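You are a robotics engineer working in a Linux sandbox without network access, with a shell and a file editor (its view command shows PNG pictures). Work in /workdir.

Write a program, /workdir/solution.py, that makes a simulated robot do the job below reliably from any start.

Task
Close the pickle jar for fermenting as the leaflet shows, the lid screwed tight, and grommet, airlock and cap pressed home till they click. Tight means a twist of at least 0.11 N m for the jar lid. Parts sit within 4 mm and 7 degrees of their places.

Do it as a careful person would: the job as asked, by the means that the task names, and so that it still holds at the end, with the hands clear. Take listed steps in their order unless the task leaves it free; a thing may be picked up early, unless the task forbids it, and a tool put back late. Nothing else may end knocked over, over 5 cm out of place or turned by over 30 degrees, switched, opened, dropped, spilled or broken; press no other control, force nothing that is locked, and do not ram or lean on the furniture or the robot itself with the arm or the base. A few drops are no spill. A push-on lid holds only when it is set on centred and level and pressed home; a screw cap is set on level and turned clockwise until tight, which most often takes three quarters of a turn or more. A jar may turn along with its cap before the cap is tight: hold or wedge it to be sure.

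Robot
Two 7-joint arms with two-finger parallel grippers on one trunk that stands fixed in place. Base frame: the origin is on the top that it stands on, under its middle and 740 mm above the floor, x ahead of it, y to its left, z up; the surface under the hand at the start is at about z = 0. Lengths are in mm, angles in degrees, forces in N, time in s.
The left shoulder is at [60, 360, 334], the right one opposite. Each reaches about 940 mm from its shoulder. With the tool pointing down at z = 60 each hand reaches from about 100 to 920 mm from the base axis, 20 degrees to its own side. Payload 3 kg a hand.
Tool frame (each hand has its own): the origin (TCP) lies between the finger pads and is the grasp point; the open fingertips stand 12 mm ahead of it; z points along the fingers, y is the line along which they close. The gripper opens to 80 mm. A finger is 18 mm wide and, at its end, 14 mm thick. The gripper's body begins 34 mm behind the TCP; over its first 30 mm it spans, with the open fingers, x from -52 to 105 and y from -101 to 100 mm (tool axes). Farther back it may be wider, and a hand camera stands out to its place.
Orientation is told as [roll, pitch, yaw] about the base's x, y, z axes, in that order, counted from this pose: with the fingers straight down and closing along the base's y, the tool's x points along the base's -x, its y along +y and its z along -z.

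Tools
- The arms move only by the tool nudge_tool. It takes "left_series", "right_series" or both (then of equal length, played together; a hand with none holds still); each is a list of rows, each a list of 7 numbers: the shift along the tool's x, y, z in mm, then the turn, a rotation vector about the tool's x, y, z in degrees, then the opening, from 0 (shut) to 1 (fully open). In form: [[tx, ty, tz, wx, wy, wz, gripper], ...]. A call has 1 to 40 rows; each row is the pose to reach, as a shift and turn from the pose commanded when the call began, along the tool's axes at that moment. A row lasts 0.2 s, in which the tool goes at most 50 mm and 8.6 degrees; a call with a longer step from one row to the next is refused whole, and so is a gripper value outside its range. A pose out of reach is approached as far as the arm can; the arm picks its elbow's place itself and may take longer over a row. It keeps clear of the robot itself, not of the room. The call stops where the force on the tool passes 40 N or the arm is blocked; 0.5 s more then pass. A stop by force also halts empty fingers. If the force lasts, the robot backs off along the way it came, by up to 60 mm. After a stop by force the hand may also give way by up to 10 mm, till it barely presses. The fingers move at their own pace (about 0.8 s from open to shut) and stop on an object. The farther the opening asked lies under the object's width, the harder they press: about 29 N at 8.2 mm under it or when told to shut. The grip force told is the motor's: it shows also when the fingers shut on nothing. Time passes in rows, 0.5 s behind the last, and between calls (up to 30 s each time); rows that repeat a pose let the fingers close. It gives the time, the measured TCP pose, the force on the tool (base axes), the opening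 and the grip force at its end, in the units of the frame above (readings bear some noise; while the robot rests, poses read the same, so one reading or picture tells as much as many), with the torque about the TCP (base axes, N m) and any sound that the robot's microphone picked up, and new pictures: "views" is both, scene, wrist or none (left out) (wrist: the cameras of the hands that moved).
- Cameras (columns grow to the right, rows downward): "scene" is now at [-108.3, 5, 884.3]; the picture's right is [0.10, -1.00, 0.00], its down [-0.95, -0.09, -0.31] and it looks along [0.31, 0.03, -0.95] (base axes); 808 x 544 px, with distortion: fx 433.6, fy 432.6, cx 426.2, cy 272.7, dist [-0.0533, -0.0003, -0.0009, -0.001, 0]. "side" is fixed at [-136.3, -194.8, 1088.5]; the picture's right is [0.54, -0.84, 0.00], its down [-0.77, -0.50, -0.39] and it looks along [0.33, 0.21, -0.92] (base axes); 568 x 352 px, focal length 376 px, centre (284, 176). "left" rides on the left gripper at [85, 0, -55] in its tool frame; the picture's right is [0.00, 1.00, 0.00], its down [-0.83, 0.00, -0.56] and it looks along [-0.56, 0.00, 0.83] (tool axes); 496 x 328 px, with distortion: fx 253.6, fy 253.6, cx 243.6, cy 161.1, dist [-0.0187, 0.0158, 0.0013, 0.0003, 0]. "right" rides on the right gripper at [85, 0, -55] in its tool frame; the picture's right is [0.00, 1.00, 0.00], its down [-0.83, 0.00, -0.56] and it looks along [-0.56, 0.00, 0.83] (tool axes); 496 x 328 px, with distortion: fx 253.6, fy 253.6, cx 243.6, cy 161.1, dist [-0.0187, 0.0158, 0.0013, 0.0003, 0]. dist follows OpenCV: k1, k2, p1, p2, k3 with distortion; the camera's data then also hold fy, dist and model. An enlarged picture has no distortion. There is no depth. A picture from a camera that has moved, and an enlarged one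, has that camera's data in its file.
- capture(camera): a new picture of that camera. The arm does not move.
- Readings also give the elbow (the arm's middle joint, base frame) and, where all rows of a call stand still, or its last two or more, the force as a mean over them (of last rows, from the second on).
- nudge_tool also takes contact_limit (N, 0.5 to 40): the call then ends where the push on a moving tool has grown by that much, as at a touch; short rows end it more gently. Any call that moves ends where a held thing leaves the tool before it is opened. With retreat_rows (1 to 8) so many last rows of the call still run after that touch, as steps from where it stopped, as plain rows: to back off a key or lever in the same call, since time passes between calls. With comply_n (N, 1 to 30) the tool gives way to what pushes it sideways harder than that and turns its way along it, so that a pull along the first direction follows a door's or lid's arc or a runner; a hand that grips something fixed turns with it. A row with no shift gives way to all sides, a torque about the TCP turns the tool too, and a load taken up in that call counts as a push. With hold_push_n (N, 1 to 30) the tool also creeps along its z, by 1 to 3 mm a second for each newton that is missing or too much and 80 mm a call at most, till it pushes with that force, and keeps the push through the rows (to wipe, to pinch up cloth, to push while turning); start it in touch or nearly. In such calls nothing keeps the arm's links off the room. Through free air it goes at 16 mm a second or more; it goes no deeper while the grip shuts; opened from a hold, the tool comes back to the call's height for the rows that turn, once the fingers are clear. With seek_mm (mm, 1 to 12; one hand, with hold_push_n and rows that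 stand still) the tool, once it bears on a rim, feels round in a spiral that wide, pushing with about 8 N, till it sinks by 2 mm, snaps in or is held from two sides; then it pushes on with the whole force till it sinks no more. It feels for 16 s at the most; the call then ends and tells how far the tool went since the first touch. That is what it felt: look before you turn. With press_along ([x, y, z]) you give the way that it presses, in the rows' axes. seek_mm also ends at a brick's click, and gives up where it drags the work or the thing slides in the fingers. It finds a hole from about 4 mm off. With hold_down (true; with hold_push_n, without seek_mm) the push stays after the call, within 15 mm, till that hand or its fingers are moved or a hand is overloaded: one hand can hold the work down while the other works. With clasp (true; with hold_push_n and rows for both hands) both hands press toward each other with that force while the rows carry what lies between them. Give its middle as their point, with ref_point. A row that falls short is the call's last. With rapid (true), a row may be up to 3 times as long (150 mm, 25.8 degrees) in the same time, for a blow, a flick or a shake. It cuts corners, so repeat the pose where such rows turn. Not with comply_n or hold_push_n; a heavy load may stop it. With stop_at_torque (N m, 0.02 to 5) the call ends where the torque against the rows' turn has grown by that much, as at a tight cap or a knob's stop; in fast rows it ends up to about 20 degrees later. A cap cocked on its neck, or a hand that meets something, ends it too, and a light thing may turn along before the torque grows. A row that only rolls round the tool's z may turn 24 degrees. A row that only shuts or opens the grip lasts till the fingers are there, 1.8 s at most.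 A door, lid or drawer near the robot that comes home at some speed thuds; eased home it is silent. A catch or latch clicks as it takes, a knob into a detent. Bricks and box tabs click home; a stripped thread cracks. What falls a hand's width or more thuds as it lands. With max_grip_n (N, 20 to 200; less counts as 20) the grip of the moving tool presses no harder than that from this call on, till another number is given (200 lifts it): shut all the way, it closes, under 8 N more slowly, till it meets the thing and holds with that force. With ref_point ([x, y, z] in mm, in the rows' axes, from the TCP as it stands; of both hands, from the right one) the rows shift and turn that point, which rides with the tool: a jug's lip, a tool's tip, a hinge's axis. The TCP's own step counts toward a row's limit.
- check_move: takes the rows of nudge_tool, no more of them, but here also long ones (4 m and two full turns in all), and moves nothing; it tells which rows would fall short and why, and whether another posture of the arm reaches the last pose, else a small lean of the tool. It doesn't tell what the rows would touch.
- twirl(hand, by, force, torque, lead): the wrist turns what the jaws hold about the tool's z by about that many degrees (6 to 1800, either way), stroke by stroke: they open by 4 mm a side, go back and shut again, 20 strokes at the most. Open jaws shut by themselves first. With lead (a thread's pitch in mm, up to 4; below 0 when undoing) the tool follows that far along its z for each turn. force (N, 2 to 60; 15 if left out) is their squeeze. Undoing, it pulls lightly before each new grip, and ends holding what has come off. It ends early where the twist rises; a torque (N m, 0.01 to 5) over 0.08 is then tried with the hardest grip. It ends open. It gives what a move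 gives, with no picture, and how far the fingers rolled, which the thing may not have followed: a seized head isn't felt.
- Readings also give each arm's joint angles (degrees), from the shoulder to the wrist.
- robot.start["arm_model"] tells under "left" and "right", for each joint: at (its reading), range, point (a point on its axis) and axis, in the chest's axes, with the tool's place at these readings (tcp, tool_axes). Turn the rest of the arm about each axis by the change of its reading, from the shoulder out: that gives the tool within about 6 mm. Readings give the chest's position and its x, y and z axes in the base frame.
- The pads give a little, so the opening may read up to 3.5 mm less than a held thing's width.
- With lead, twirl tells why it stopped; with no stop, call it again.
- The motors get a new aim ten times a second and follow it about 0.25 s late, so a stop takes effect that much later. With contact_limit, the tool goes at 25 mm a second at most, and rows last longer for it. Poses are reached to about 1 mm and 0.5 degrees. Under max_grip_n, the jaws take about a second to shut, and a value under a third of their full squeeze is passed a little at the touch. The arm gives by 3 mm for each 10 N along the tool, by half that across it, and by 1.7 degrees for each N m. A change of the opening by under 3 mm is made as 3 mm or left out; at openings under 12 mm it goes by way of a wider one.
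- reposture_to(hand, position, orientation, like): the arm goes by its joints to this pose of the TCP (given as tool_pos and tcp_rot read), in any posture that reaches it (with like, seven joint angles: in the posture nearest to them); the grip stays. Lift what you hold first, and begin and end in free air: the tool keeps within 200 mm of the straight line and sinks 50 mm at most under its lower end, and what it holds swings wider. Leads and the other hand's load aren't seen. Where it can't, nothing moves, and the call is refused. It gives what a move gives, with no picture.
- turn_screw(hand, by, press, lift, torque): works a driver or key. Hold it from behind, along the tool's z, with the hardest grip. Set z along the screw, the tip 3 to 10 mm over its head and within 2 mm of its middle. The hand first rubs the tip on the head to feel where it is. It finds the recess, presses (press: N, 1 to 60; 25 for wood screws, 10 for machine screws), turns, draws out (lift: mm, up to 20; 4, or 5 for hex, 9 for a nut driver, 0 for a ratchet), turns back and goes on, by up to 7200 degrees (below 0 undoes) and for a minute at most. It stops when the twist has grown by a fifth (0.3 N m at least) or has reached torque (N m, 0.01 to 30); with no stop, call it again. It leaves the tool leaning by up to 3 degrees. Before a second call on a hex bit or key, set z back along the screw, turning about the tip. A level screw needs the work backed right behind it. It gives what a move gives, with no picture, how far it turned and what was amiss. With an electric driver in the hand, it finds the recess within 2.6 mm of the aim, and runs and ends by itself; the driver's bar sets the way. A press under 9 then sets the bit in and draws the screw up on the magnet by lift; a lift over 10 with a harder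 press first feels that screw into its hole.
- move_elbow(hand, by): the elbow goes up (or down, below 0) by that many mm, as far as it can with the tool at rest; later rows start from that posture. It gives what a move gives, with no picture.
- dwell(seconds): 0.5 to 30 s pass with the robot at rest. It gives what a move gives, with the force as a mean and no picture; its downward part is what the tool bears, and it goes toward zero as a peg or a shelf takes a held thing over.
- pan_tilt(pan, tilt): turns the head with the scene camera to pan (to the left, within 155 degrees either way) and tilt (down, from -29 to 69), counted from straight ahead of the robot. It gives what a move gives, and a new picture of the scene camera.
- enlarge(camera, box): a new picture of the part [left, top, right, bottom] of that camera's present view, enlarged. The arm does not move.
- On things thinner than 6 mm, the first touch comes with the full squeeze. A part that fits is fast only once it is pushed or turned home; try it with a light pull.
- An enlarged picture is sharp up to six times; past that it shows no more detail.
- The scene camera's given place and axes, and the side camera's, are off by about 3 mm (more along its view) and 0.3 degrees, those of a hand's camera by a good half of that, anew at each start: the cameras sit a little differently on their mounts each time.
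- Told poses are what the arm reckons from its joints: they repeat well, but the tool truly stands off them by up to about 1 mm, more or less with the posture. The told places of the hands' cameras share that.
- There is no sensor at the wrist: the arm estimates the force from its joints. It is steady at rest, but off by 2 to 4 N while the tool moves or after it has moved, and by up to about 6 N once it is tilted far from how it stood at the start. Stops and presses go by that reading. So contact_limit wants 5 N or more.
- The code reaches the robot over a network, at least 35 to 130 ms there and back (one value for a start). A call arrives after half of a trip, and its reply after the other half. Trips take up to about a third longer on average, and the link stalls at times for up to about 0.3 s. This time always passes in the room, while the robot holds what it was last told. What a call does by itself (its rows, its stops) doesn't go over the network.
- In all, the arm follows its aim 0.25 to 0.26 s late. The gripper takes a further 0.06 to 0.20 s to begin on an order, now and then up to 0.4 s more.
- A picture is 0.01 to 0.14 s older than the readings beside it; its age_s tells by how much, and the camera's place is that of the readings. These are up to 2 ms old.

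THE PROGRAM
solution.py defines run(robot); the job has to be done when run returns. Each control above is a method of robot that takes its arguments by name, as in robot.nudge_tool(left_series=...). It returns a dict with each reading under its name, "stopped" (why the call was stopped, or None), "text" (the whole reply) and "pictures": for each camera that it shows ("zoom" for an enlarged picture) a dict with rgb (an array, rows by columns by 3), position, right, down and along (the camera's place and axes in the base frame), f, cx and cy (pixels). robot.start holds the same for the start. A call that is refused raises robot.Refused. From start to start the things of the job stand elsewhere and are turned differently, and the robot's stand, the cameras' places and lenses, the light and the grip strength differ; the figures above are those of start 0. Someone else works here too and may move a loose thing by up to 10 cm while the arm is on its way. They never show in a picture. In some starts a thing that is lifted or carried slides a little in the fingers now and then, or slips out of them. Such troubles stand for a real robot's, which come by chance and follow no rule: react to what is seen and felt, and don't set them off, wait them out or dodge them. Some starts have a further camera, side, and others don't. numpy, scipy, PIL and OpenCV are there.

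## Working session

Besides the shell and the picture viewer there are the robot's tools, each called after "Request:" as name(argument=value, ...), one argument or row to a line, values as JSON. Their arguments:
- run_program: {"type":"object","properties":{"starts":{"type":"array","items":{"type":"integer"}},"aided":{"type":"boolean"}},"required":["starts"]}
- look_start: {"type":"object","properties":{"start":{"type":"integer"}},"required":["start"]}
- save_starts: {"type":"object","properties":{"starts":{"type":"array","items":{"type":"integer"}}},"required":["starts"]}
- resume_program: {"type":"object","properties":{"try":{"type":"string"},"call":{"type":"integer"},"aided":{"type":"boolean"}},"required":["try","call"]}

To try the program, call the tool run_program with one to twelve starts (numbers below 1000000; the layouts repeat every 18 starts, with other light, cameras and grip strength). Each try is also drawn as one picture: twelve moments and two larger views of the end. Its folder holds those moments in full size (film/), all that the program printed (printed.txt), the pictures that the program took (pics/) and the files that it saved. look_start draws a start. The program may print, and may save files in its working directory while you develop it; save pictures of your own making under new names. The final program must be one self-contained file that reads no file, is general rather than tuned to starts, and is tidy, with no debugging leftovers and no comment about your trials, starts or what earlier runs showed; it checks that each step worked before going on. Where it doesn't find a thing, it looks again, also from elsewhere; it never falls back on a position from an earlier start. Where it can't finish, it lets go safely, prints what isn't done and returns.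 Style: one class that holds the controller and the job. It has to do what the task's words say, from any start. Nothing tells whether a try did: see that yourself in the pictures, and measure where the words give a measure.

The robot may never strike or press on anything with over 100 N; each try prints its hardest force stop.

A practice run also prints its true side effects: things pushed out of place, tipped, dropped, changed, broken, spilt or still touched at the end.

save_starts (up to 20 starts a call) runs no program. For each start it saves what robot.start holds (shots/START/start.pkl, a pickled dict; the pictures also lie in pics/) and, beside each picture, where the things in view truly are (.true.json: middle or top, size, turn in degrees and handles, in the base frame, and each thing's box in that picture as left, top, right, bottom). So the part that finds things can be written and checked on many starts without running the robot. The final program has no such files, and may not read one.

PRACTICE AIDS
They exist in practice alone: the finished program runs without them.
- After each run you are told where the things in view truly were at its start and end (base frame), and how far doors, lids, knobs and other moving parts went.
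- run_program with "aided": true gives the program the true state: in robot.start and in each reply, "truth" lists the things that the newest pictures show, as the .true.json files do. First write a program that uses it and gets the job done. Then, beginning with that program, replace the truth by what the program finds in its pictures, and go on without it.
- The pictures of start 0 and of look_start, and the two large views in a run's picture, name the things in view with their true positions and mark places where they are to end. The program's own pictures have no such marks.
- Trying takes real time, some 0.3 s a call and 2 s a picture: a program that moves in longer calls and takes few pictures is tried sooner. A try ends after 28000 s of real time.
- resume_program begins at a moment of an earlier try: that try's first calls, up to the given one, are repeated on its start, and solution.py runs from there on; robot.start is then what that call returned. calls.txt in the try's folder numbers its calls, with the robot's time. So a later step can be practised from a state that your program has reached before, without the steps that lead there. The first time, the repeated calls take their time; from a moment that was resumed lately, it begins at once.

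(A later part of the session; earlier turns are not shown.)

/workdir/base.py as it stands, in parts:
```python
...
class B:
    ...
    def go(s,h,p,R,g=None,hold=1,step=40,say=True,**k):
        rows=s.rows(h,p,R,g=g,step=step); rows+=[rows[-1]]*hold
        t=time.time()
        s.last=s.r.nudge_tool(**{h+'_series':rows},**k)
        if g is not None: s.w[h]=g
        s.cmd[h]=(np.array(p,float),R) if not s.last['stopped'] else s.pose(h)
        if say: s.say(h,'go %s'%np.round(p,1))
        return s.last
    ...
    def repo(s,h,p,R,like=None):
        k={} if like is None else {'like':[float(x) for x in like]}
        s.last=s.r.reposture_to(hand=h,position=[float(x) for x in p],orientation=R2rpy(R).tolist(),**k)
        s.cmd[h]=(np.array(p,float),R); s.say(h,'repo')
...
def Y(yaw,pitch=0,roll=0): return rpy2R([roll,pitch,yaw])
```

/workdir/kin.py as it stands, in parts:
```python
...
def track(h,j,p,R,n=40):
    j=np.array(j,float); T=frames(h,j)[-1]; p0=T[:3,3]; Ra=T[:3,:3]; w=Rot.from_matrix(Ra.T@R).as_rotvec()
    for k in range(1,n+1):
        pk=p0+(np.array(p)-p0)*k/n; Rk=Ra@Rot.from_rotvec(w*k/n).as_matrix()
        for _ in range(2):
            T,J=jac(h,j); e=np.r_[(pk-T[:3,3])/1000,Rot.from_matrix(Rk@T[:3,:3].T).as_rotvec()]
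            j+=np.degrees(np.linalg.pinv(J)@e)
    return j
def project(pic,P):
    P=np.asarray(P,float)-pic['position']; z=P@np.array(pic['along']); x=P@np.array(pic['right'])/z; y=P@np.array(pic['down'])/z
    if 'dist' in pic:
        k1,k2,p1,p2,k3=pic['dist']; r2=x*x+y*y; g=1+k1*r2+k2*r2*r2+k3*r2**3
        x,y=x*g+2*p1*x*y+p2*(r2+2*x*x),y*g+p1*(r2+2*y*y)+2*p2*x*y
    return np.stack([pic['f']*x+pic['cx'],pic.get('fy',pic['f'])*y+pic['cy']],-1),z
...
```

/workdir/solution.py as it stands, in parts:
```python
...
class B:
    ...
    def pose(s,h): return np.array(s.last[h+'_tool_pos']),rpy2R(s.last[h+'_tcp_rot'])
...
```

View /workdir/v/a.png

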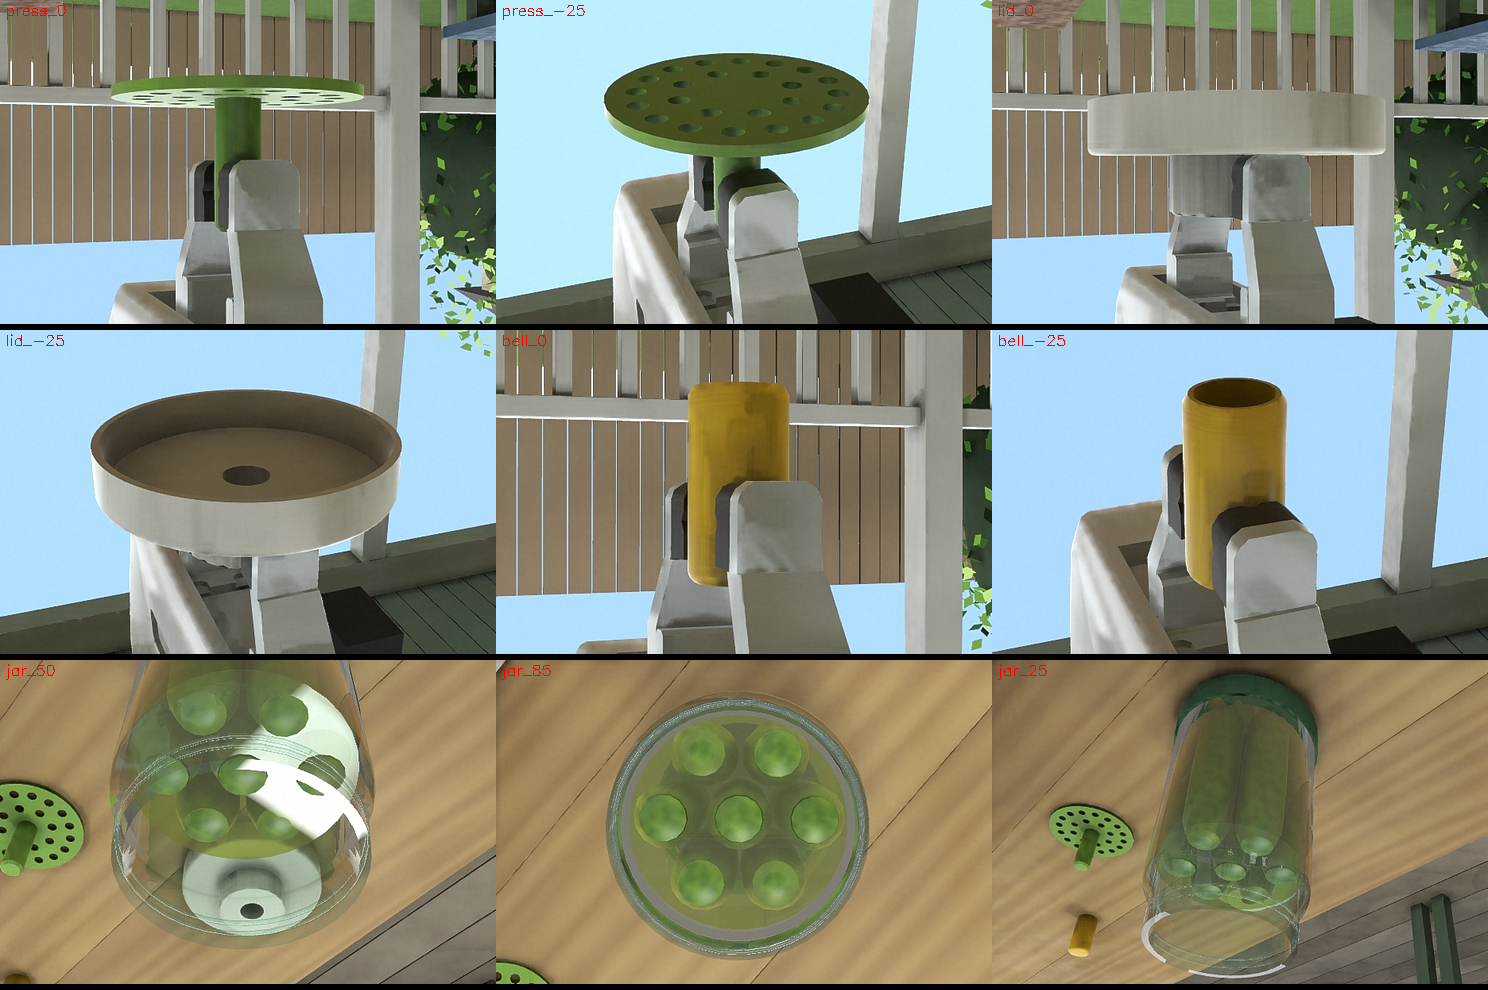

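```bash
cd /workdir
mkdir -p src; cat > src/a_head.py <<'E'
"""Closes a pickle jar for fermenting: press, weight, lid, grommet, airlock, bell and cap."""
import cv2
import numpy as np
from scipy.ndimage import map_coordinates
from scipy.spatial.transform import Rotation

HANDS = ("left", "right")
UP = np.array([0.0, 0.0, 1.0])
TOOL_DOWN = np.diag([-1.0, 1.0, -1.0])
MIRROR = {"right": np.array([1.0, 1.0, 1.0]), "left": np.array([1.0, -1.0, 1.0])}

# The right arm's links (offset, length, twist); the left arm is its mirror image.
LINKS = [(0, 0, 0), (0, 0, -90), (0, 316, 90), (82.5, 0, 90), (-82.5, 384, -90), (0, 0, 90), (88, 0, 90)]
JOINT_SIGN = np.array([1, 1, 1, -1, 1, -1, 1])
JOINT_ZERO = np.array([0, 0, 0, 0, 0, 180, 0])
WRIST_TO_TCP = 207.0

# The arm's bulk as capsules: frame (0 base, 1 to 7 links, 8 tool), two ends, radius.
ARM_BULK = [
    (0, (0, 0, -303), (0, 0, -223), 72), (0, (-85, 0, -278), (0, 0, -263), 65),
    (0, (-120, -60, -323), (20, -40, -323), 35), (0, (-120, 60, -323), (20, 40, -323), 35),
    (1, (0, 0, -190), (0, 0, -130), 58), (1, (0, 0, -130), (0, -65, -10), 56), (1, (0, -75, 0), (0, 0, 0), 58),
    (2, (0, 0, 0), (0, 0, 75), 58), (2, (0, -10, 65), (0, -130, 0), 56), (2, (0, -130, 0), (0, -190, 0), 57),
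    (3, (0, 0, -120), (0, 0, -70), 57), (3, (0, 0, -70), (82, 55, 0), 54), (3, (82, 0, 0), (82, 60, 0), 54),
    (4, (0, 0, 0), (0, 0, 60), 54), (4, (0, 0, 55), (-82, 70, 0), 54), (4, (-82, 70, 0), (-82, 120, 0), 57),
    (5, (0, 0, -260), (0, 0, -215), 57), (5, (0, 20, -210), (0, 75, -140), 38),
    (5, (0, 75, -140), (0, 95, -30), 34), (5, (0, 20, 0), (0, 82, 0), 50),
    (6, (0, 0, -10), (0, 0, 15), 48), (6, (0, 0, 10), (88, 0, 0), 46), (6, (88, 40, 0), (88, -25, 0), 47),
    (7, (0, 0, 55), (0, 0, 85), 45),
    (8, (0, -75, -85), (0, 75, -85), 30), (8, (0, -80, -58), (0, 80, -58), 24),
    (8, (30, 0, -105), (88, 0, -70), 14), (8, (88, 0, -58), (88, 0, -66), 24), (8, (-34, 0, -58), (-34, 0, -66), 22),
]
MAST_BULK = [((0, 0, 0), (0, 0, 40), 48), ((35, 0, 95), (-90, 0, 95), 32), ((0, 0, 100), (-160, 0, 880), 22),
             ((-160, 0, 890), (-115, 0, 890), 70)]
PARKED = (-12.0, 0.0, 62.0, 0.0, 130.0, 0.0)
PARK_HEADINGS = (20.0, 50.0, 80.0, 110.0)
TRAVEL_HEIGHT = 400.0
REAR_LIMIT = -190.0
E
cat > src/c_kin.py <<'E'

    # ------------------------------------------------------------------ arm model

    @staticmethod
    def rotation(roll, pitch, yaw):
        """The tool's axes for an orientation as the robot tells it."""
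        return Rotation.from_euler("xyz", [roll, pitch, yaw], degrees=True).as_matrix() @ TOOL_DOWN

    @staticmethod
    def beads(start, end, radius):
        """A capsule as a row of balls, each x, y, z, radius."""
        count = 2 + int(np.linalg.norm(np.subtract(end, start)) / (0.8 * radius))
        return np.c_[np.linspace(start, end, count), np.full(count, radius)]

    def frames(self, joints):
        """The frames of the right arm's base, links and tool for each row of joint angles."""
        angles = np.radians(np.atleast_2d(joints) * JOINT_SIGN + JOINT_ZERO)
        frames = np.tile(np.eye(4), (len(angles), 9, 1, 1))
        frames[:, 0, :3, 3] = self.shoulder
        for i, (offset, length, twist) in enumerate(LINKS):
            c, s = np.cos(angles[:, i]), np.sin(angles[:, i])
            ct, st = np.cos(np.radians(twist)), np.sin(np.radians(twist))
            link = frames[:, i + 1].copy()
            link[:, :3, 0] = np.c_[c, s * ct, s * st]
            link[:, :3, 1] = np.c_[-s, c * ct, c * st]
            link[:, :3, 2:] = [[0, offset], [-st, -length * st], [ct, length * ct]]
            frames[:, i + 1] = frames[:, i] @ link
        frames[:, 8] = frames[:, 7] @ [[-1, 0, 0, 0], [0, -1, 0, 0], [0, 0, 1, WRIST_TO_TCP], [0, 0, 0, 1]]
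        return frames

    def tool_pose(self, hand, joints):
        """The tool's place and axes at these joint angles."""
        tool, flip = self.frames(joints)[0, 8], MIRROR[hand]
        return tool[:3, 3] * flip, tool[:3, :3] * np.outer(flip, flip)

    def follow(self, hand, joints, places, axes, rounds):
        """Brings each posture to its pose by least joint motion, as the robot does, and tells which arrive."""
        flip = MIRROR[hand]
        joints, places, axes = np.array(joints, float), places * flip, axes * np.outer(flip, flip)
        for _ in range(rounds):
            frames = self.frames(joints)
            tool = frames[:, 8]
            hinges = frames[:, 1:8, :3, 2] * JOINT_SIGN[:, None]
            levers = (tool[:, None, :3, 3] - frames[:, 1:8, :3, 3]) / 1000
            jacobian = np.concatenate([np.cross(hinges, levers), hinges], axis=2)
            turn = Rotation.from_matrix(axes @ tool[:, :3, :3].transpose(0, 2, 1)).as_rotvec()
            error = np.c_[(places - tool[:, :3, 3]) / 1000, turn]
            gram = jacobian.transpose(0, 2, 1) @ jacobian + 1e-5 * np.eye(6)
            step = (jacobian @ np.linalg.solve(gram, error[..., None]))[..., 0]
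            joints += np.degrees(step / np.maximum(1, np.abs(step).max(axis=1, keepdims=True) / 0.35))
        return joints, np.linalg.norm(error, axis=1) < 0.004

    def bulk(self, hand, joints):
        """The centres of the balls that stand for the arm, for each row of joint angles."""
        frames = self.frames(joints)[:, self.ball_frame]
        return (np.einsum("nbij,bj->nbi", frames[..., :3, :3], self.balls[:, :3]) + frames[..., :3, 3]) * MIRROR[hand]

    @staticmethod
    def gap(centres, radii, others, other_radii):
        """The least gap between two sets of balls, for each posture."""
        squares = (centres ** 2).sum(-1)[..., None] + (others ** 2).sum(-1)[..., None, :]
        squares = squares - 2 * centres @ np.swapaxes(others, -1, -2)
        return (np.sqrt(np.maximum(squares, 0)) - radii[:, None] - other_radii).min(axis=(1, 2))

    def room_gap(self, centres, radii, ignore=()):
        """The least gap between balls and the things on the table, for each posture."""
        gaps = np.full(centres.shape[:2], 1000.0)
        for name, (place, axis) in self.things.items():
            if name in ignore:
                continue
            offset = centres - place
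            radius, height = self.extent(name)
            along = offset @ axis
            across = np.linalg.norm(offset - along[..., None] * axis, axis=-1) - radius
            beyond = np.abs(along - height / 2) - height / 2
            gaps = np.minimum(gaps, np.hypot(np.maximum(across, 0), np.maximum(beyond, 0)))
        if self.leaflet is not None:
            x, y, heading = self.leaflet
            local = np.abs((centres - [x, y, 0]) @ Rotation.from_euler("z", heading, degrees=True).as_matrix()
                           - [0, 0, LEAFLET[2] / 2])
            local[..., 1] += 0.2 * np.clip(centres[..., 2], 0, LEAFLET[2])
            gaps = np.minimum(gaps, np.linalg.norm(np.maximum(local - np.divide(LEAFLET, 2), 0), axis=-1))
        return (gaps - radii).min(axis=1)

    def clearance(self, hand, joints, other_joints, ignore=()):
        """How much room each posture leaves: to the joints' ends, the robot itself and the things about."""
        centres, radii, frame = self.bulk(hand, joints), self.balls[:, 3], self.ball_frame
        other = self.bulk(self.other(hand), other_joints)[0]
        moving, far, near = frame >= 2, frame >= 6, frame <= 2
        margin = np.minimum(joints - self.joint_range[:, 0], self.joint_range[:, 1] - joints).min(axis=1)
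        return np.min([
            4 * margin - 8,
            self.gap(centres[:, moving], radii[moving], other, radii) - 8,
            self.gap(centres[:, moving], radii[moving], self.mast[:, :3], self.mast[:, 3]) - 8,
            self.gap(centres[:, far], radii[far], centres[:, near], radii[near]) - 8,
            self.gap(centres[:, frame == 8], radii[frame == 8], centres[:, frame == 5], radii[frame == 5]) + 10,
            self.room_gap(centres[:, moving], radii[moving], ignore),
            2 * (centres[:, moving, 2] - radii[moving]).min(axis=1) - 20,
            (centres[:, moving, 0] - radii[moving]).min(axis=1) - REAR_LIMIT + 20,
        ], axis=0)

    def finger_gap(self, places, axes, opening, ignore):
        """The gap that the open fingers leave to the neighbours at each pose."""
        tips = np.array([[0, side * (opening / 2 + 7 + flare), z] for side in (-1, 1)
                         for z, flare in ((3, 0), (-10, 2), (-24, 8))])
        centres = places[:, None] + np.einsum("nij,bj->nbi", axes, tips)
        return self.room_gap(centres, np.full(len(tips), 11.0), ignore)

    def plan(self, hands, options, opening=0.0, ignore=(), turn=0.0):
        """Ranks ways of reaching one of the options (place, axes, cost, way out) from travel height.

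        Each plan names the hand, its posture at the top of the approach and how the other arm is parked.
        """
        places, axes, costs, ways_out = (np.array(column) for column in zip(*options))
        spare = 2 * self.finger_gap(places, axes, opening, ignore) if opening else np.full(len(places), 100.0)
        plans = []
        for hand in hands:
            index = np.repeat(np.arange(len(places)), 5)
            reach = places[index] * MIRROR[hand] - self.shoulder
            joints = np.tile([0.0, 15, 0, 125, 0, 40, 0], (len(index), 1))
            joints[:, 2] = np.tile([-60, -30, 0, 30, 60], len(places))
            bearing = np.degrees(np.arctan2(reach[:, 1], reach[:, 0]))
            joints[:, 0] = bearing - joints[:, 2]
            yaw = np.degrees(np.arctan2(-axes[index, 0, 1], axes[index, 1, 1])) * MIRROR[hand][1]
            joints[:, 6] = (bearing - yaw + 225) % 360 - 225
            joints, reached = self.follow(hand, joints, places[index], axes[index], 25)
            joints[:, 6] = (joints[:, 6] + 225) % 360 - 225
            reached &= np.abs(joints[:, 6] + 45) < 160 - turn
            index, joints = index[reached], joints[reached]
            if not len(index):
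                continue
            for heading in PARK_HEADINGS:
                parked = np.array([-heading, *PARKED])
                effort = costs[index] + 0.04 * np.abs(joints[:, 2]) + 0.01 * np.abs(joints[:, 6] + 45)
                effort = effort + (0 if self.parked[self.other(hand)] == heading else 4)
                room = np.minimum(self.clearance(hand, joints, parked, ignore), spare[index])
                best = np.argsort(effort - np.minimum(room, 45))[:10]
                best = best[room[best] > 0]
                if len(best):
                    plans += self.trace(hand, heading, joints[best], places[index[best]], axes[index[best]],
                                        ways_out[index[best]], room[best], effort[best], ignore)
        return sorted(plans, key=lambda plan: -plan["score"])

    def trace(self, hand, heading, joints, places, axes, ways_out, room, effort, ignore):
        """Follows each posture from its pose back up to travel height, straight or slanting."""
        slants = np.array([[0, 0, 0], [110, 0, 0], [0, 110, 0], [0, -110, 0], [-80, 0, 0]])
        pick = np.repeat(np.arange(len(joints)), len(slants))
        slants = np.tile(slants, (len(joints), 1))
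        joints, places, axes, room = joints[pick], places[pick], axes[pick], room[pick]
        hovers = places + ways_out[pick]
        tops = hovers + slants
        tops[:, 2] = np.maximum(hovers[:, 2], TRAVEL_HEIGHT)
        parked = np.array([-heading, *PARKED])
        for stops in np.r_[np.linspace(places, hovers, 4)[1:], np.linspace(hovers, tops, 9)[1:]]:
            joints, reached = self.follow(hand, joints, stops, axes, 3)
            room = np.where(reached, np.minimum(room, self.clearance(hand, joints, parked, ignore)), -1)
        scores = np.minimum(room, 45) - effort[pick] - 0.02 * np.linalg.norm(slants, axis=1)
        return [dict(hand=hand, park=heading, joints=joints[i], top=tops[i], hover=hovers[i], place=places[i],
                     axes=axes[i], room=room[i], score=scores[i]) for i in np.flatnonzero(room > 0)]
E
cat > t_plan.py <<'E'
import pickle,json,glob,time,sys
src=open('src/a_head.py').read()+'''
LEAFLET=(420.,193.,265.)
EXT={'jar':(50,170),'press':(35,40),'weight':(33,29),'bell':(11,43),'lid':(45,34),'grommet':(11,19),'airlock':(16,82),'cap':(19,13)}
class J:
    def __init__(self,s):
        m=s['arm_model']['right']; self.shoulder=np.add(s['chest position'],m['point'][0]); self.joint_range=np.array(m['range'])
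        b=[(f,self.beads(a,e,r)) for f,a,e,r in ARM_BULK]; self.balls=np.vstack([x for _,x in b]); self.ball_frame=np.concatenate([[f]*len(x) for f,x in b])
        self.mast=np.vstack([self.beads(*c) for c in MAST_BULK]); self.parked={'left':None,'right':None}
    def other(self,h): return 'left' if h=='right' else 'right'
    def extent(self,n): return EXT[n]
'''+open('src/c_kin.py').read()
exec(src)
def truth(i):
    T={}
    for f in glob.glob(f'shots/{i}/pics/*.true.json'):
        for t in json.load(open(f))['things']: T[t['name'].split()[-1]]=t
    return T
if __name__=='__main__':
  for i in range(18):
    s=pickle.load(open(f'shots/{i}/start.pkl','rb')); j=J(s); T=truth(i)
    if i==0:
        print(len(j.balls),j.tool_pose('right',[-80,*PARKED])[0],j.bulk('right',[-80,*PARKED])[0].min(0),j.bulk('right',[-80,*PARKED])[0].max(0))
    j.things={n:(np.array([*t['centre'][:2],t['foot_top_z'][0]]),UP) for n,t in T.items() if n in EXT}
    j.leaflet=(*T['leaflet']['centre'][:2],T['leaflet']['yaw']) if 'leaflet' in T else ((158,-11,91) if i==8 else None)
    out=[];t0=time.time()
    for n,z,o,zj in [('press',38,35,165),('weight',27,45,160),('lid',30,65,185),('grommet',42,42,212),('airlock',80,52,260),('bell',46,42,283),('cap',14,60,275)]:
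        p=j.things[n][0]*[1,1,0]+UP*z
        pl=j.plan(HANDS,[(p,j.rotation(0,0,y),0,UP*70) for y in range(-180,180,15)],o,ignore=(n,))
        del j.things[n]
        if not pl: out.append(n+':NONE'); continue
        b=pl[0]; p=j.things['jar'][0]+UP*zj
        p2=j.plan([b['hand']],[(p,j.rotation(0,0,y),0,UP*120) for y in range(-180,180,15)],0,ignore=('jar',))
        out.append('%s:%s%d/%s'%(n,b['hand'][0],b['room'],int(p2[0]['room']) if p2 else 'NONE'))
    print(i,' '.join(out),'%.1fs'%(time.time()-t0))
E
python3 t_plan.py
```

```text
118 [ 119.7572298  -698.90009095  763.076465  ] [ -60.         -732.38355455   10.8       ] [ 198.54185004 -300.         1010.076465  ]
0 press:r35/50 weight:l12/46 lid:r13/44 grommet:l6/55 airlock:l51/56 bell:r48/56 cap:NONE 6.6s
1 press:r30/53 weight:l18/22 lid:r10/48 grommet:l10/31 airlock:l45/44 bell:NONE cap:NONE 6.1s
2 press:r11/44 weight:l47/22 lid:NONE grommet:r9/53 airlock:l56/44 bell:NONE cap:NONE 6.2s
3 press:r32/44 weight:l49/20 lid:NONE grommet:r12/56 airlock:l58/42 bell:r15/57 cap:NONE 6.7s
4 press:r47/45 weight:l30/55 lid:NONE grommet:l12/55 airlock:l54/55 bell:NONE cap:NONE 5.7s
5 press:NONE weight:l58/41 lid:l24/38 grommet:r7/NONE airlock:r11/NONE bell:NONE cap:r56/NONE 5.4s
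6 press:r33/56 weight:NONE lid:NONE grommet:l8/44 airlock:l56/47 bell:r46/56 cap:l13/52 6.3s
7 press:r33/59 weight:l19/44 lid:r1/59 grommet:r8/59 airlock:l55/57 bell:r5/59 cap:NONE 7.4s
8 press:r25/56 weight:l27/49 lid:r52/56 grommet:r2/56 airlock:NONE bell:r57/56 cap:l27/59 7.8s
9 press:r26/55 weight:l16/49 lid:r15/55 grommet:r12/55 airlock:l56/55 bell:r32/55 cap:NONE 8.4s
10 press:r48/45 weight:l14/50 lid:r9/48 grommet:r10/43 airlock:l57/53 bell:NONE cap:l14/55 8.2s
11 press:r36/47 weight:l45/41 lid:r26/54 grommet:r9/57 airlock:l56/53 bell:r33/50 cap:l21/57 9.9s
12 press:r37/54 weight:NONE lid:r18/56 grommet:r7/56 airlock:l60/56 bell:r12/56 cap:l38/56 7.8s
13 press:r33/55 weight:l32/49 lid:r18/55 grommet:l7/49 airlock:l45/55 bell:r44/55 cap:l0/55 8.1s
14 press:r34/47 weight:NONE lid:NONE grommet:l12/41 airlock:l47/44 bell:r40/57 cap:l22/49 6.6s
15 press:r21/39 weight:l24/45 lid:NONE grommet:r10/47 airlock:l54/51 bell:r45/56 cap:NONE 7.4s
16 press:r47/53 weight:l1/45 lid:r6/44 grommet:l11/44 airlock:l48/56 bell:r22/57 cap:NONE 6.9s
17 press:r54/49 weight:l2/47 lid:r12/52 grommet:r12/56 airlock:l57/56 bell:r44/56 cap:l31/56 9.1s
```

```bash
cd /workdir; cat > t2.py <<'E'
from t_plan import *
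from kin import project
import cv2
# overlay of the hand model
ims=[]
for n in ('bell_0','bell_-25'):
    p,l=pickle.load(open(f'runs/005_start8/{n}.pkl','rb'))
    for f in sorted(glob.glob('runs/005_start8/pics/*_left.json')):
        c=json.load(open(f))
        if np.allclose(c['position'],p['position'],atol=.2): break
    im=cv2.resize(cv2.imread(f.replace('json','png')),None,fx=1.6,fy=1.6,interpolation=cv2.INTER_CUBIC)
    j=J(pickle.load(open('shots/8/start.pkl','rb')))
    C=j.bulk('right',l['right_joint angles'])[0]; m=j.ball_frame>=6
    uv,z=project(c,C[m])
    for (u,v),zz,r in zip(uv,z,j.balls[m,3]): cv2.circle(im,(int(u*1.6),int(v*1.6)),int(1.6*r*c['f']/zz),(0,0,255),1)
    ims.append(im[::-1,::-1])
cv2.imwrite('v/a.png',np.hstack(ims))
def terms(self,hand,joints,other_joints,ignore):
        centres, radii, frame = self.bulk(hand, joints), self.balls[:, 3], self.ball_frame
        other = self.bulk(self.other(hand), other_joints)[0]
        moving, far, near = frame >= 2, frame >= 6, frame <= 2
        margin = np.minimum(joints - self.joint_range[:, 0], self.joint_range[:, 1] - joints).min(axis=1)
        return np.array([margin,self.gap(centres[:, moving], radii[moving], other, radii),self.gap(centres[:, moving], radii[moving], self.mast[:, :3], self.mast[:, 3]),self.gap(centres[:, far], radii[far], centres[:, near], radii[near]),self.room_gap(centres[:, moving], radii[moving], ignore),(centres[:, moving, 0] - radii[moving]).min(axis=1)]).T
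# the robot's own limits met so far
import kin
from base import Y
j=J(pickle.load(open('shots/0/start.pkl','rb'))); j.things={}; j.leaflet=None
L=[-14.8,-47.8,-39.0,137.2,-27.8,84.1,29.8]; q0=[16.2,-7.8,21.9,126.3,22.6,89.6,31.1]; a=np.array([330,-50,330.])
def part(p,R,short):
    p=np.array(p,float); f=1-short/np.linalg.norm(p-a); Ra=Y(0,34); Rm=Ra@Rotation.from_rotvec(Rotation.from_matrix(Ra.T@R).as_rotvec()*f).as_matrix()
    return kin.track('right',q0,a+(p-a)*f,Rm)
for p,R,s in(([82,215,330],Y(90),68),([82,215,330],Y(0),85)): print(terms(j,'right',part(p,R,s)[None],L,()).round())
q=kin.track('right',[-0.2,-28.2,1.1,148.4,0.5,59.8,0.5],[300,-200,330],Y(0)); q=kin.track('right',q,[-1,-196,330],Y(0)); q=kin.track('right',q,[-1,-196,317],Y(0)); print(q.round(),terms(j,'right',q[None],[30.0,-7.3,5.4,117.7,0.7,69.5,35.0],()).round())
print(terms(j,'right',np.array([[52.0,79.0,53.0,49.7,-56.0,71.2,32.7]]),[-14.8,-47.8,-39.0,137.2,-27.8,84.1,29.8],()).round())
E
python3 t2.py
```

```text
[[ 56.  32.  83. 320. 942. -43.]]
[[ 48.  21.  84. 310. 942. -62.]]
[  49. -106.   38.  169.   40.  114.   56.] [[  -7.  332.   82.  -28.  942. -274.]]
[[ 20.  14. 157. 436. 942. -57.]]
```

View /workdir/v/a.png

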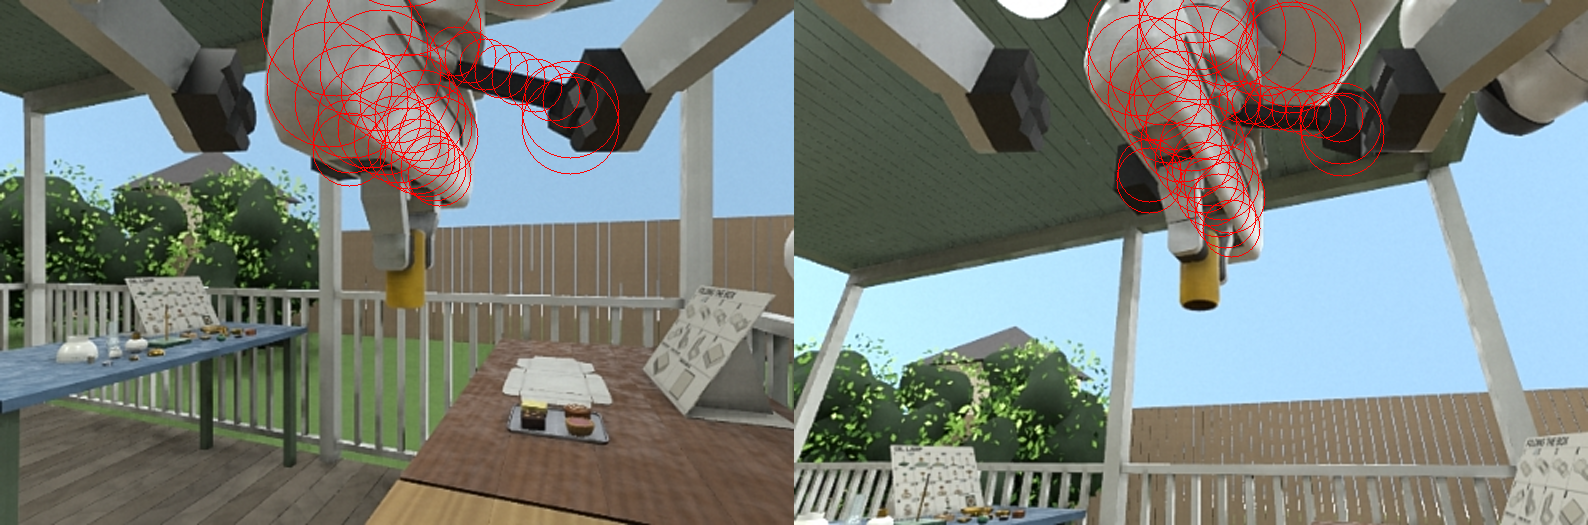

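```bash
cd /workdir; cat > e.py <<'E'
import re
def run(robot):
    b=B(robot); j=J(robot.start); j.things={}; j.leaflet=None
    rng=np.random.default_rng(0); out=[]
    for heading in (80,30):
        L=np.array([-heading,*PARKED]); b.repo('left',*j.tool_pose('left',L),like=L); L=b.last['left_joint angles']
        b.go('right',[380,-100,400],Y(20)); q0=np.array(b.last['right_joint angles']); p0,Ra=b.pose('right')
        n=0
        while n<(220 if heading==80 else 80):
            mast=heading==80 and n%3==2
            z=rng.choice([14,28,45,100,200,300,400]); R=Y(rng.uniform(-100,220),rng.choice([0,0,-15,15,30]))
            az=np.radians(rng.uniform(-125,0) if not mast else rng.uniform(-110,110)); c=np.array([60,360,z]) if not mast else np.array([-0.2*max(0,z-50),0,z])
            a=c+np.array([np.cos(az),np.sin(az),0])*(260 if not mast else 220)
            w=Rot.from_matrix(Ra.T@R).as_rotvec(degrees=True)
            if np.linalg.norm(w)>170: continue
            q=q0[None]; ok=True
            for f in np.linspace(0,1,12)[1:]:
                q,r=j.follow('right',q,(p0+(a-p0)*f)[None],(Ra@Rot.from_rotvec(w*f,degrees=True).as_matrix())[None],3)
                if not r[0] or j.clearance('right',q,L)[0]<22: ok=False;break
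            if not ok: continue
            rows=[b.rows('right',a,R,n=1)[0],b.rows('right',c,R,n=1)[0]]
            t=robot.check_move(right_series=rows)['text']; n+=1
            out.append((L,q[0],a,c,R,t,mast))
    pickle.dump(out,open('probes.pkl','wb')); print(len(out),out[-1][5])
E
python3 - <<'E'
exec(open('t_plan.py').read().split('exec(src)')[0])
open('solution.py','w').write(open('base.py').read()+src+open('e.py').read())
E
```

```text
(no output)
```

Request:
run_program(
  starts=[0],
)

```text
start 0: the program ran to its end; ended at 36 s after 304 calls; force stops 0; side effects: none; picture: runs/006_start0/film.png
truly, at the start (base frame, mm): pickle jar middle [163.0, -6.0, 85.0], turned -72.0 degrees; pickle press middle [198.0, 158.0, 20.0], turned -67.0 degrees; stoneware weight middle [103.0, -149.0, 15.0], turned -62.0 degrees; airlock bell middle [226.0, 256.0, 22.0], turned -84.0 degrees; jar lid middle [82.0, 215.0, 17.0], turned -102.0 degrees; rubber grommet middle [239.0, -144.0, 29.0], turned -74.0 degrees; airlock middle [256.0, -204.0, 49.0], turned -74.0 degrees; dust cap middle [-1.0, -196.0, 7.0], turned -63.0 degrees; leaflet middle [444.0, 295.0, 133.0], turned -97.0 degrees; parts block middle [248.0, -175.0, 14.0], turned -74.0 degrees
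truly, at the end (base frame, mm): pickle jar middle [163.0, -6.0, 85.0], turned -72.0 degrees; pickle press middle [198.0, 158.0, 20.0], turned -67.0 degrees; stoneware weight middle [103.0, -149.0, 15.0], turned -62.0 degrees; airlock bell middle [226.0, 256.0, 22.0], turned -84.0 degrees; jar lid middle [82.0, 215.0, 17.0], turned -102.0 degrees; rubber grommet middle [239.0, -144.0, 29.0], turned -74.0 degrees; airlock middle [256.0, -204.0, 49.0], turned -74.0 degrees; dust cap middle [-1.0, -196.0, 7.0], turned -63.0 degrees; parts block middle [248.0, -175.0, 14.0], turned -74.0 degrees
repo left t 3.9 [119.7, 698.6, 763.3] [0.0, 0.0, 80.1] F [0.4, -0.2, -1.0] M [-0.15, 0.01, -0.01] w 80.0 0.1 q [-78.3, -12.1, -1.2, 62.1, -0.4, 130.0, 0.4]  
go [ 380 -100  400] right t 6.2 [379.8, -99.8, 399.8] [0.0, 0.1, 20.0] F [-1.1, -2.0, 0.1] M [0.09, -0.1, 0.09] w 80.0 0.0 q [16.6, -27.9, 19.3, 135.0, 9.4, 71.8, 10.9]  
     ["right joints allow a turn about the tool's z of: [140.0, -280.0]"]
repo left t 28.1 [358.0, 531.3, 763.8] [0.2, 0.2, 30.0] F [-0.4, 0.8, 0.1] M [-0.35, -0.1, -0.02] w 80.0 0.0 q [-30.2, -11.8, 0.3, 61.6, -0.1, 130.3, 0.1]  
go [ 380 -100  400] right t 29.1 [379.9, -100.1, 399.7] [0.0, 0.1, 19.9] F [-0.9, -2.0, 0.1] M [0.07, -0.09, 0.11] w 80.0 0.0 q [16.6, -27.9, 19.3, 135.1, 9.4, 71.8, 10.9]  
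     ["right joints allow a turn about the tool's z of: [140.0, -280.0]"]
300 right hand would fall short: row 2 (row 2: joint 7 at its end (1 is at the shoulder); short by 172.0 mm and 0.0 degrees; no clear posture reaches the last pose from here)
```

```bash
cd /workdir; cat > t3.py <<'E'
from t_plan import *
import re,collections
from base import R2rpy
j=J(pickle.load(open('shots/0/start.pkl','rb'))); j.things={}; j.leaflet=None
P=pickle.load(open('runs/006_start0/probes.pkl','rb'))
cap=np.concatenate([[i]*len(j.beads(a,e,r)) for i,(f,a,e,r) in enumerate(ARM_BULK)]); mcap=np.concatenate([[i]*len(j.beads(*c)) for i,c in enumerate(MAST_BULK)])
G=collections.defaultdict(list); why=collections.Counter(); D=[]
for L,q,a,c,R,t,mast in P:
    m=re.search(r'short: row 2 \(row 2: ([^;]*); short by ([\d.]+) mm and ([\d.]+)',t)
    if not m: why[t[:60]]+=1; continue
    why[m[1]]+=1
    if 'meet' not in m[1]: continue
    s=float(m[2]); e=c+(a-c)/np.linalg.norm(a-c)*s; q=q[None]
    for f in np.linspace(0,1,8)[1:]: q,_=j.follow('right',q,(a+(e-a)*f)[None],R[None],3)
    C=j.bulk('right',q)[0]; r=j.balls[:,3]; mv=j.ball_frame>=3
    O,ro,oc=(j.bulk('left',L)[0],r,cap) if 'other' in m[1] else (j.mast[:,:3],j.mast[:,3],mcap)
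    d=np.linalg.norm(C[mv,None]-O[None],axis=-1)-r[mv,None]-ro; i,k=np.unravel_index(d.argmin(),d.shape)
    G[('other' if 'other' in m[1] else 'body',int(cap[mv][i]),int(oc[k]))].append(int(round(d.min()))); D.append((m[1],L,q[0],e,R))
print(why)
for k in sorted(G): print(k,ARM_BULK[k[1]],sorted(G[k]))
pickle.dump(D,open('bound.pkl','wb'))
E
python3 t3.py
```

```text
Counter({"the arm would meet the robot's body": 169, 'the arm would meet the other arm': 130, 'joint 7 at its end (1 is at the shoulder)': 1})
('body', 12, 2) (3, (82, 0, 0), (82, 60, 0), 54) [144, 153, 163, 165, 166, 170, 171, 172, 172, 173, 173, 174, 176, 176, 176, 177, 178, 178, 178, 179, 180, 180, 181, 182, 184, 184, 188, 188, 194, 201, 207]
('body', 17, 2) (5, (0, 20, -210), (0, 75, -140), 38) [155, 158, 160, 181, 186]
('body', 18, 2) (5, (0, 75, -140), (0, 95, -30), 34) [-14, 17, 76, 84, 93, 110, 122, 125, 125, 132, 138, 144, 152]
('body', 19, 1) (5, (0, 20, 0), (0, 82, 0), 50) [68, 76, 99, 107, 107, 118, 121, 132, 137, 153, 159, 159, 196]
('body', 19, 2) (5, (0, 20, 0), (0, 82, 0), 50) [-60, -37, -33, -31, -31, -29, -29, -26, -24, -24, -23, -20, -19, -11, -7, -6, -5, -5, 11, 42, 42, 44, 44, 55, 56, 64, 67, 86, 93, 94, 119, 120, 143]
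('body', 20, 1) (6, (0, 0, -10), (0, 0, 15), 48) [85, 167]
('body', 22, 2) (6, (88, 40, 0), (88, -25, 0), 47) [-18, -12, -10]
('body', 24, 1) (8, (0, -75, -85), (0, 75, -85), 30) [-32, -32, -32, -28, -27, -26, -22, -21, -17, -16, -14, -7, -4, -2]
('body', 24, 2) (8, (0, -75, -85), (0, 75, -85), 30) [-8, 2, 5]
('body', 25, 0) (8, (0, -80, -58), (0, 80, -58), 24) [5]
('body', 25, 1) (8, (0, -80, -58), (0, 80, -58), 24) [-21, -18, -10, -4, 2, 12, 75, 89, 100, 103, 109, 120, 131, 135, 147, 167]
('body', 25, 2) (8, (0, -80, -58), (0, 80, -58), 24) [-6, -4]
('body', 26, 2) (8, (30, 0, -105), (88, 0, -70), 14) [-10, -10]
('body', 27, 1) (8, (88, 0, -58), (88, 0, -66), 24) [-23, -22, -20, -17, -14, -11, -10, -8, 106, 117, 131, 133, 145, 169, 172, 176, 181]
('body', 27, 2) (8, (88, 0, -58), (88, 0, -66), 24) [-17, -17, -15, -14, -13, -13, -13, -12, 103]
('body', 28, 2) (8, (-34, 0, -58), (-34, 0, -66), 22) [-6, -5, -4, -3, 0]
('other', 19, 7) (5, (0, 20, 0), (0, 82, 0), 50) [-14, 6, 7, 8, 9, 9, 10, 11, 11, 12, 13, 18, 21, 24, 24]
('other', 19, 12) (5, (0, 20, 0), (0, 82, 0), 50) [44, 64]
('other', 22, 7) (6, (88, 40, 0), (88, -25, 0), 47) [-6, -3, 2, 2, 3, 3, 3, 4, 4, 4, 5, 6, 6, 9, 11, 12, 12, 12, 13, 13, 13, 13, 14, 14, 15, 15, 16, 17]
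('other', 22, 8) (6, (88, 40, 0), (88, -25, 0), 47) [8, 11, 12, 12]
('other', 22, 12) (6, (88, 40, 0), (88, -25, 0), 47) [12, 18]
('other', 23, 7) (7, (0, 0, 55), (0, 0, 85), 45) [15, 20, 20, 20, 21]
('other', 24, 7) (8, (0, -75, -85), (0, 75, -85), 30) [5, 6, 8, 9, 9, 11, 11, 11, 13, 14, 15, 15, 16, 16, 18, 20, 23, 25]
('other', 24, 8) (8, (0, -75, -85), (0, 75, -85), 30) [6]
('other', 24, 9) (8, (0, -75, -85), (0, 75, -85), 30) [7, 10, 13, 13]
('other', 25, 7) (8, (0, -80, -58), (0, 80, -58), 24) [17, 19, 22, 22, 23, 24, 24, 25]
('other', 25, 8) (8, (0, -80, -58), (0, 80, -58), 24) [18, 19, 20, 21, 23, 31, 34, 35, 62]
('other', 27, 4) (8, (88, 0, -58), (88, 0, -66), 24) [-1, 2, 8]
('other', 27, 7) (8, (88, 0, -58), (88, 0, -66), 24) [4, 5, 6, 9, 13, 13, 15, 19, 20, 21, 21]
('other', 27, 8) (8, (88, 0, -58), (88, 0, -66), 24) [11, 12, 13, 16, 16]
('other', 27, 9) (8, (88, 0, -58), (88, 0, -66), 24) [4, 17, 29, 49, 51]
('other', 28, 7) (8, (-34, 0, -58), (-34, 0, -66), 22) [14, 21, 21, 23, 25, 25, 25, 25, 27]
('other', 28, 9) (8, (-34, 0, -58), (-34, 0, -66), 22) [18]
```

```bash
cd /workdir; cat > t4.py <<'E'
from t_plan import *
import collections
j=J(pickle.load(open('shots/0/start.pkl','rb')))
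cap=np.concatenate([[i]*len(j.beads(a,e,r)) for i,(f,a,e,r) in enumerate(ARM_BULK)]); mcap=np.concatenate([[100+i]*len(j.beads(*c)) for i,c in enumerate(MAST_BULK)])
G=collections.defaultdict(list); S=[]
for why,L,q,e,R in pickle.load(open('bound.pkl','rb')):
    C=j.bulk('right',q)[0]; r=j.balls[:,3]; mv=j.ball_frame>=3
    O=np.vstack([j.bulk('left',L)[0],j.mast[:,:3]]); ro=np.r_[r,j.mast[:,3]]; oc=np.r_[cap,mcap]
    d=np.linalg.norm(C[mv,None]-O[None],axis=-1)-r[mv,None]-ro; i,k=np.unravel_index(d.argmin(),d.shape)
    G[(int(oc[k]),why[19:24])].append((int(cap[mv][i]),int(round(d.min()))))
    if 'body' in why and oc[k]<100: S.append((int(oc[k]),int(cap[mv][i]),int(d.min()),int(e[2]),int(np.degrees(np.arctan2(e[1]-360,e[0]-60))),int(np.hypot(e[0]-60,e[1]-360))))
for k in sorted(G):
    g=collections.defaultdict(list)
    for a,b in G[k]: g[a].append(b)
    print(k,{a:(len(b),min(b),int(np.median(b)),max(b)) for a,b in sorted(g.items())})
print(sorted(S))
E
python3 t4.py
```

```text
(0, 'the r') {24: (15, 22, 32, 34), 25: (22, 31, 34, 40), 27: (16, 21, 28, 32), 28: (7, 33, 34, 37)}
(4, 'the o') {27: (3, -1, 2, 8)}
(4, 'the r') {22: (1, 13, 13, 13), 24: (1, 41, 41, 41)}
(7, 'the o') {19: (15, -14, 11, 24), 22: (28, -6, 10, 17), 23: (5, 15, 20, 21), 24: (18, 5, 13, 25), 25: (8, 17, 22, 25), 27: (11, 4, 13, 21), 28: (9, 14, 25, 27)}
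(7, 'the r') {18: (1, 25, 25, 25), 19: (11, 10, 20, 31), 22: (22, 9, 19, 36)}
(8, 'the o') {22: (4, 8, 11, 12), 24: (1, 6, 6, 6), 25: (9, 18, 23, 62), 27: (5, 11, 13, 16)}
(9, 'the o') {24: (4, 7, 11, 13), 27: (5, 4, 29, 51), 28: (1, 18, 18, 18)}
(12, 'the o') {19: (2, 44, 54, 64), 22: (2, 12, 15, 18)}
(100, 'the r') {25: (1, 5, 5, 5)}
(101, 'the r') {24: (14, -32, -21, -2), 25: (6, -21, -7, 12), 27: (8, -23, -15, -8)}
(102, 'the r') {18: (2, -14, 1, 17), 19: (19, -60, -24, 11), 22: (3, -18, -12, -10), 24: (3, -8, 2, 5), 25: (2, -6, -5, -4), 26: (2, -10, -10, -10), 27: (8, -17, -13, -12), 28: (5, -6, -4, 0)}
[(0, 24, 21, 28, -58, 154), (0, 24, 27, 45, -61, 215), (0, 24, 30, 14, -37, 184), (0, 24, 30, 28, -13, 210), (0, 24, 31, 14, -12, 198), (0, 24, 31, 28, -33, 194), (0, 24, 32, 14, -68, 209), (0, 24, 32, 14, -51, 211), (0, 24, 32, 14, -48, 206), (0, 24, 32, 14, -40, 211), (0, 24, 32, 14, -39, 202), (0, 24, 32, 45, -23, 192), (0, 24, 33, 14, -68, 186), (0, 24, 33, 14, -44, 186), (0, 24, 33, 45, -40, 197), (0, 25, 31, 14, -59, 154), (0, 25, 31, 14, -26, 206), (0, 25, 31, 45, -36, 207), (0, 25, 32, 14, -58, 204), (0, 25, 32, 14, -56, 209), (0, 25, 32, 14, -10, 149), (0, 25, 32, 28, -71, 202), (0, 25, 33, 14, -48, 188), (0, 25, 33, 14, -45, 200), (0, 25, 33, 28, -63, 156), (0, 25, 33, 45, -80, 202), (0, 25, 33, 45, -55, 209), (0, 25, 33, 45, -48, 202), (0, 25, 34, 45, -65, 173), (0, 25, 34, 45, -64, 171), (0, 25, 35, 14, -64, 164), (0, 25, 35, 14, -46, 188), (0, 25, 35, 28, -65, 191), (0, 25, 37, 14, -61, 175), (0, 25, 37, 14, -60, 186), (0, 25, 38, 100, -84, 213), (0, 25, 39, 100, -75, 199), (0, 27, 20, 14, -17, 164), (0, 27, 22, 14, -26, 165), (0, 27, 22, 14, -6, 162), (0, 27, 22, 28, -17, 149), (0, 27, 23, 14, -20, 162), (0, 27, 26, 28, -44, 156), (0, 27, 26, 28, -8, 190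), (0, 27, 27, 28, -19, 192), (0, 27, 28, 14, -16, 187), (0, 27, 28, 28, -36, 172), (0, 27, 28, 45, -40, 165), (0, 27, 29, 14, -17, 213), (0, 27, 29, 14, -16, 213), (0, 27, 29, 28, -20, 213), (0, 27, 29, 28, -17, 187), (0, 27, 32, 14, -7, 206), (0, 28, 32, 14, -36, 144), (0, 28, 33, 45, -60, 145), (0, 28, 33, 45, -44, 145), (0, 28, 34, 14, -9, 145), (0, 28, 35, 28, -11, 145), (0, 28, 36, 14, -39, 146), (0, 28, 37, 14, -65, 146), (4, 22, 12, 28, -41, 217), (4, 24, 40, 100, -56, 215), (7, 18, 25, 28, -8, 190), (7, 19, 10, 14, -16, 152), (7, 19, 14, 45, -9, 148), (7, 19, 18, 14, -21, 146), (7, 19, 19, 45, -9, 203), (7, 19, 20, 28, -14, 154), (7, 19, 20, 45, -11, 199), (7, 19, 23, 14, -26, 163), (7, 19, 23, 28, -22, 206), (7, 19, 28, 14, -20, 203), (7, 19, 30, 14, -13, 157), (7, 19, 30, 45, -13, 213), (7, 22, 8, 14, -26, 158), (7, 22, 8, 28, -39, 157), (7, 22, 11, 45, -70, 177), (7, 22, 11, 100, -78, 211), (7, 22, 12, 14, -35, 156), (7, 22, 12, 14, -13, 184), (7, 22, 13, 28, -44, 158), (7, 22, 17, 14, -35, 198), (7, 22, 17, 28, -66, 181), (7, 22, 18, 14, -40, 158), (7, 22, 18, 14, 0, 172), (7, 22, 19, 100, -66, 198), (7, 22, 21, 100, -63, 157), (7, 22, 21, 100, -38, 188), (7, 22, 22, 14, -44, 160), (7, 22, 23, 14, -45, 160), (7, 22, 24, 28, -11, 189), (7, 22, 25, 14, -39, 203), (7, 22, 27, 14, -12, 186), (7, 22, 28, 100, -75, 203), (7, 22, 29, 45, -13, 202), (7, 22, 35, 100, -63, 206)]
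```

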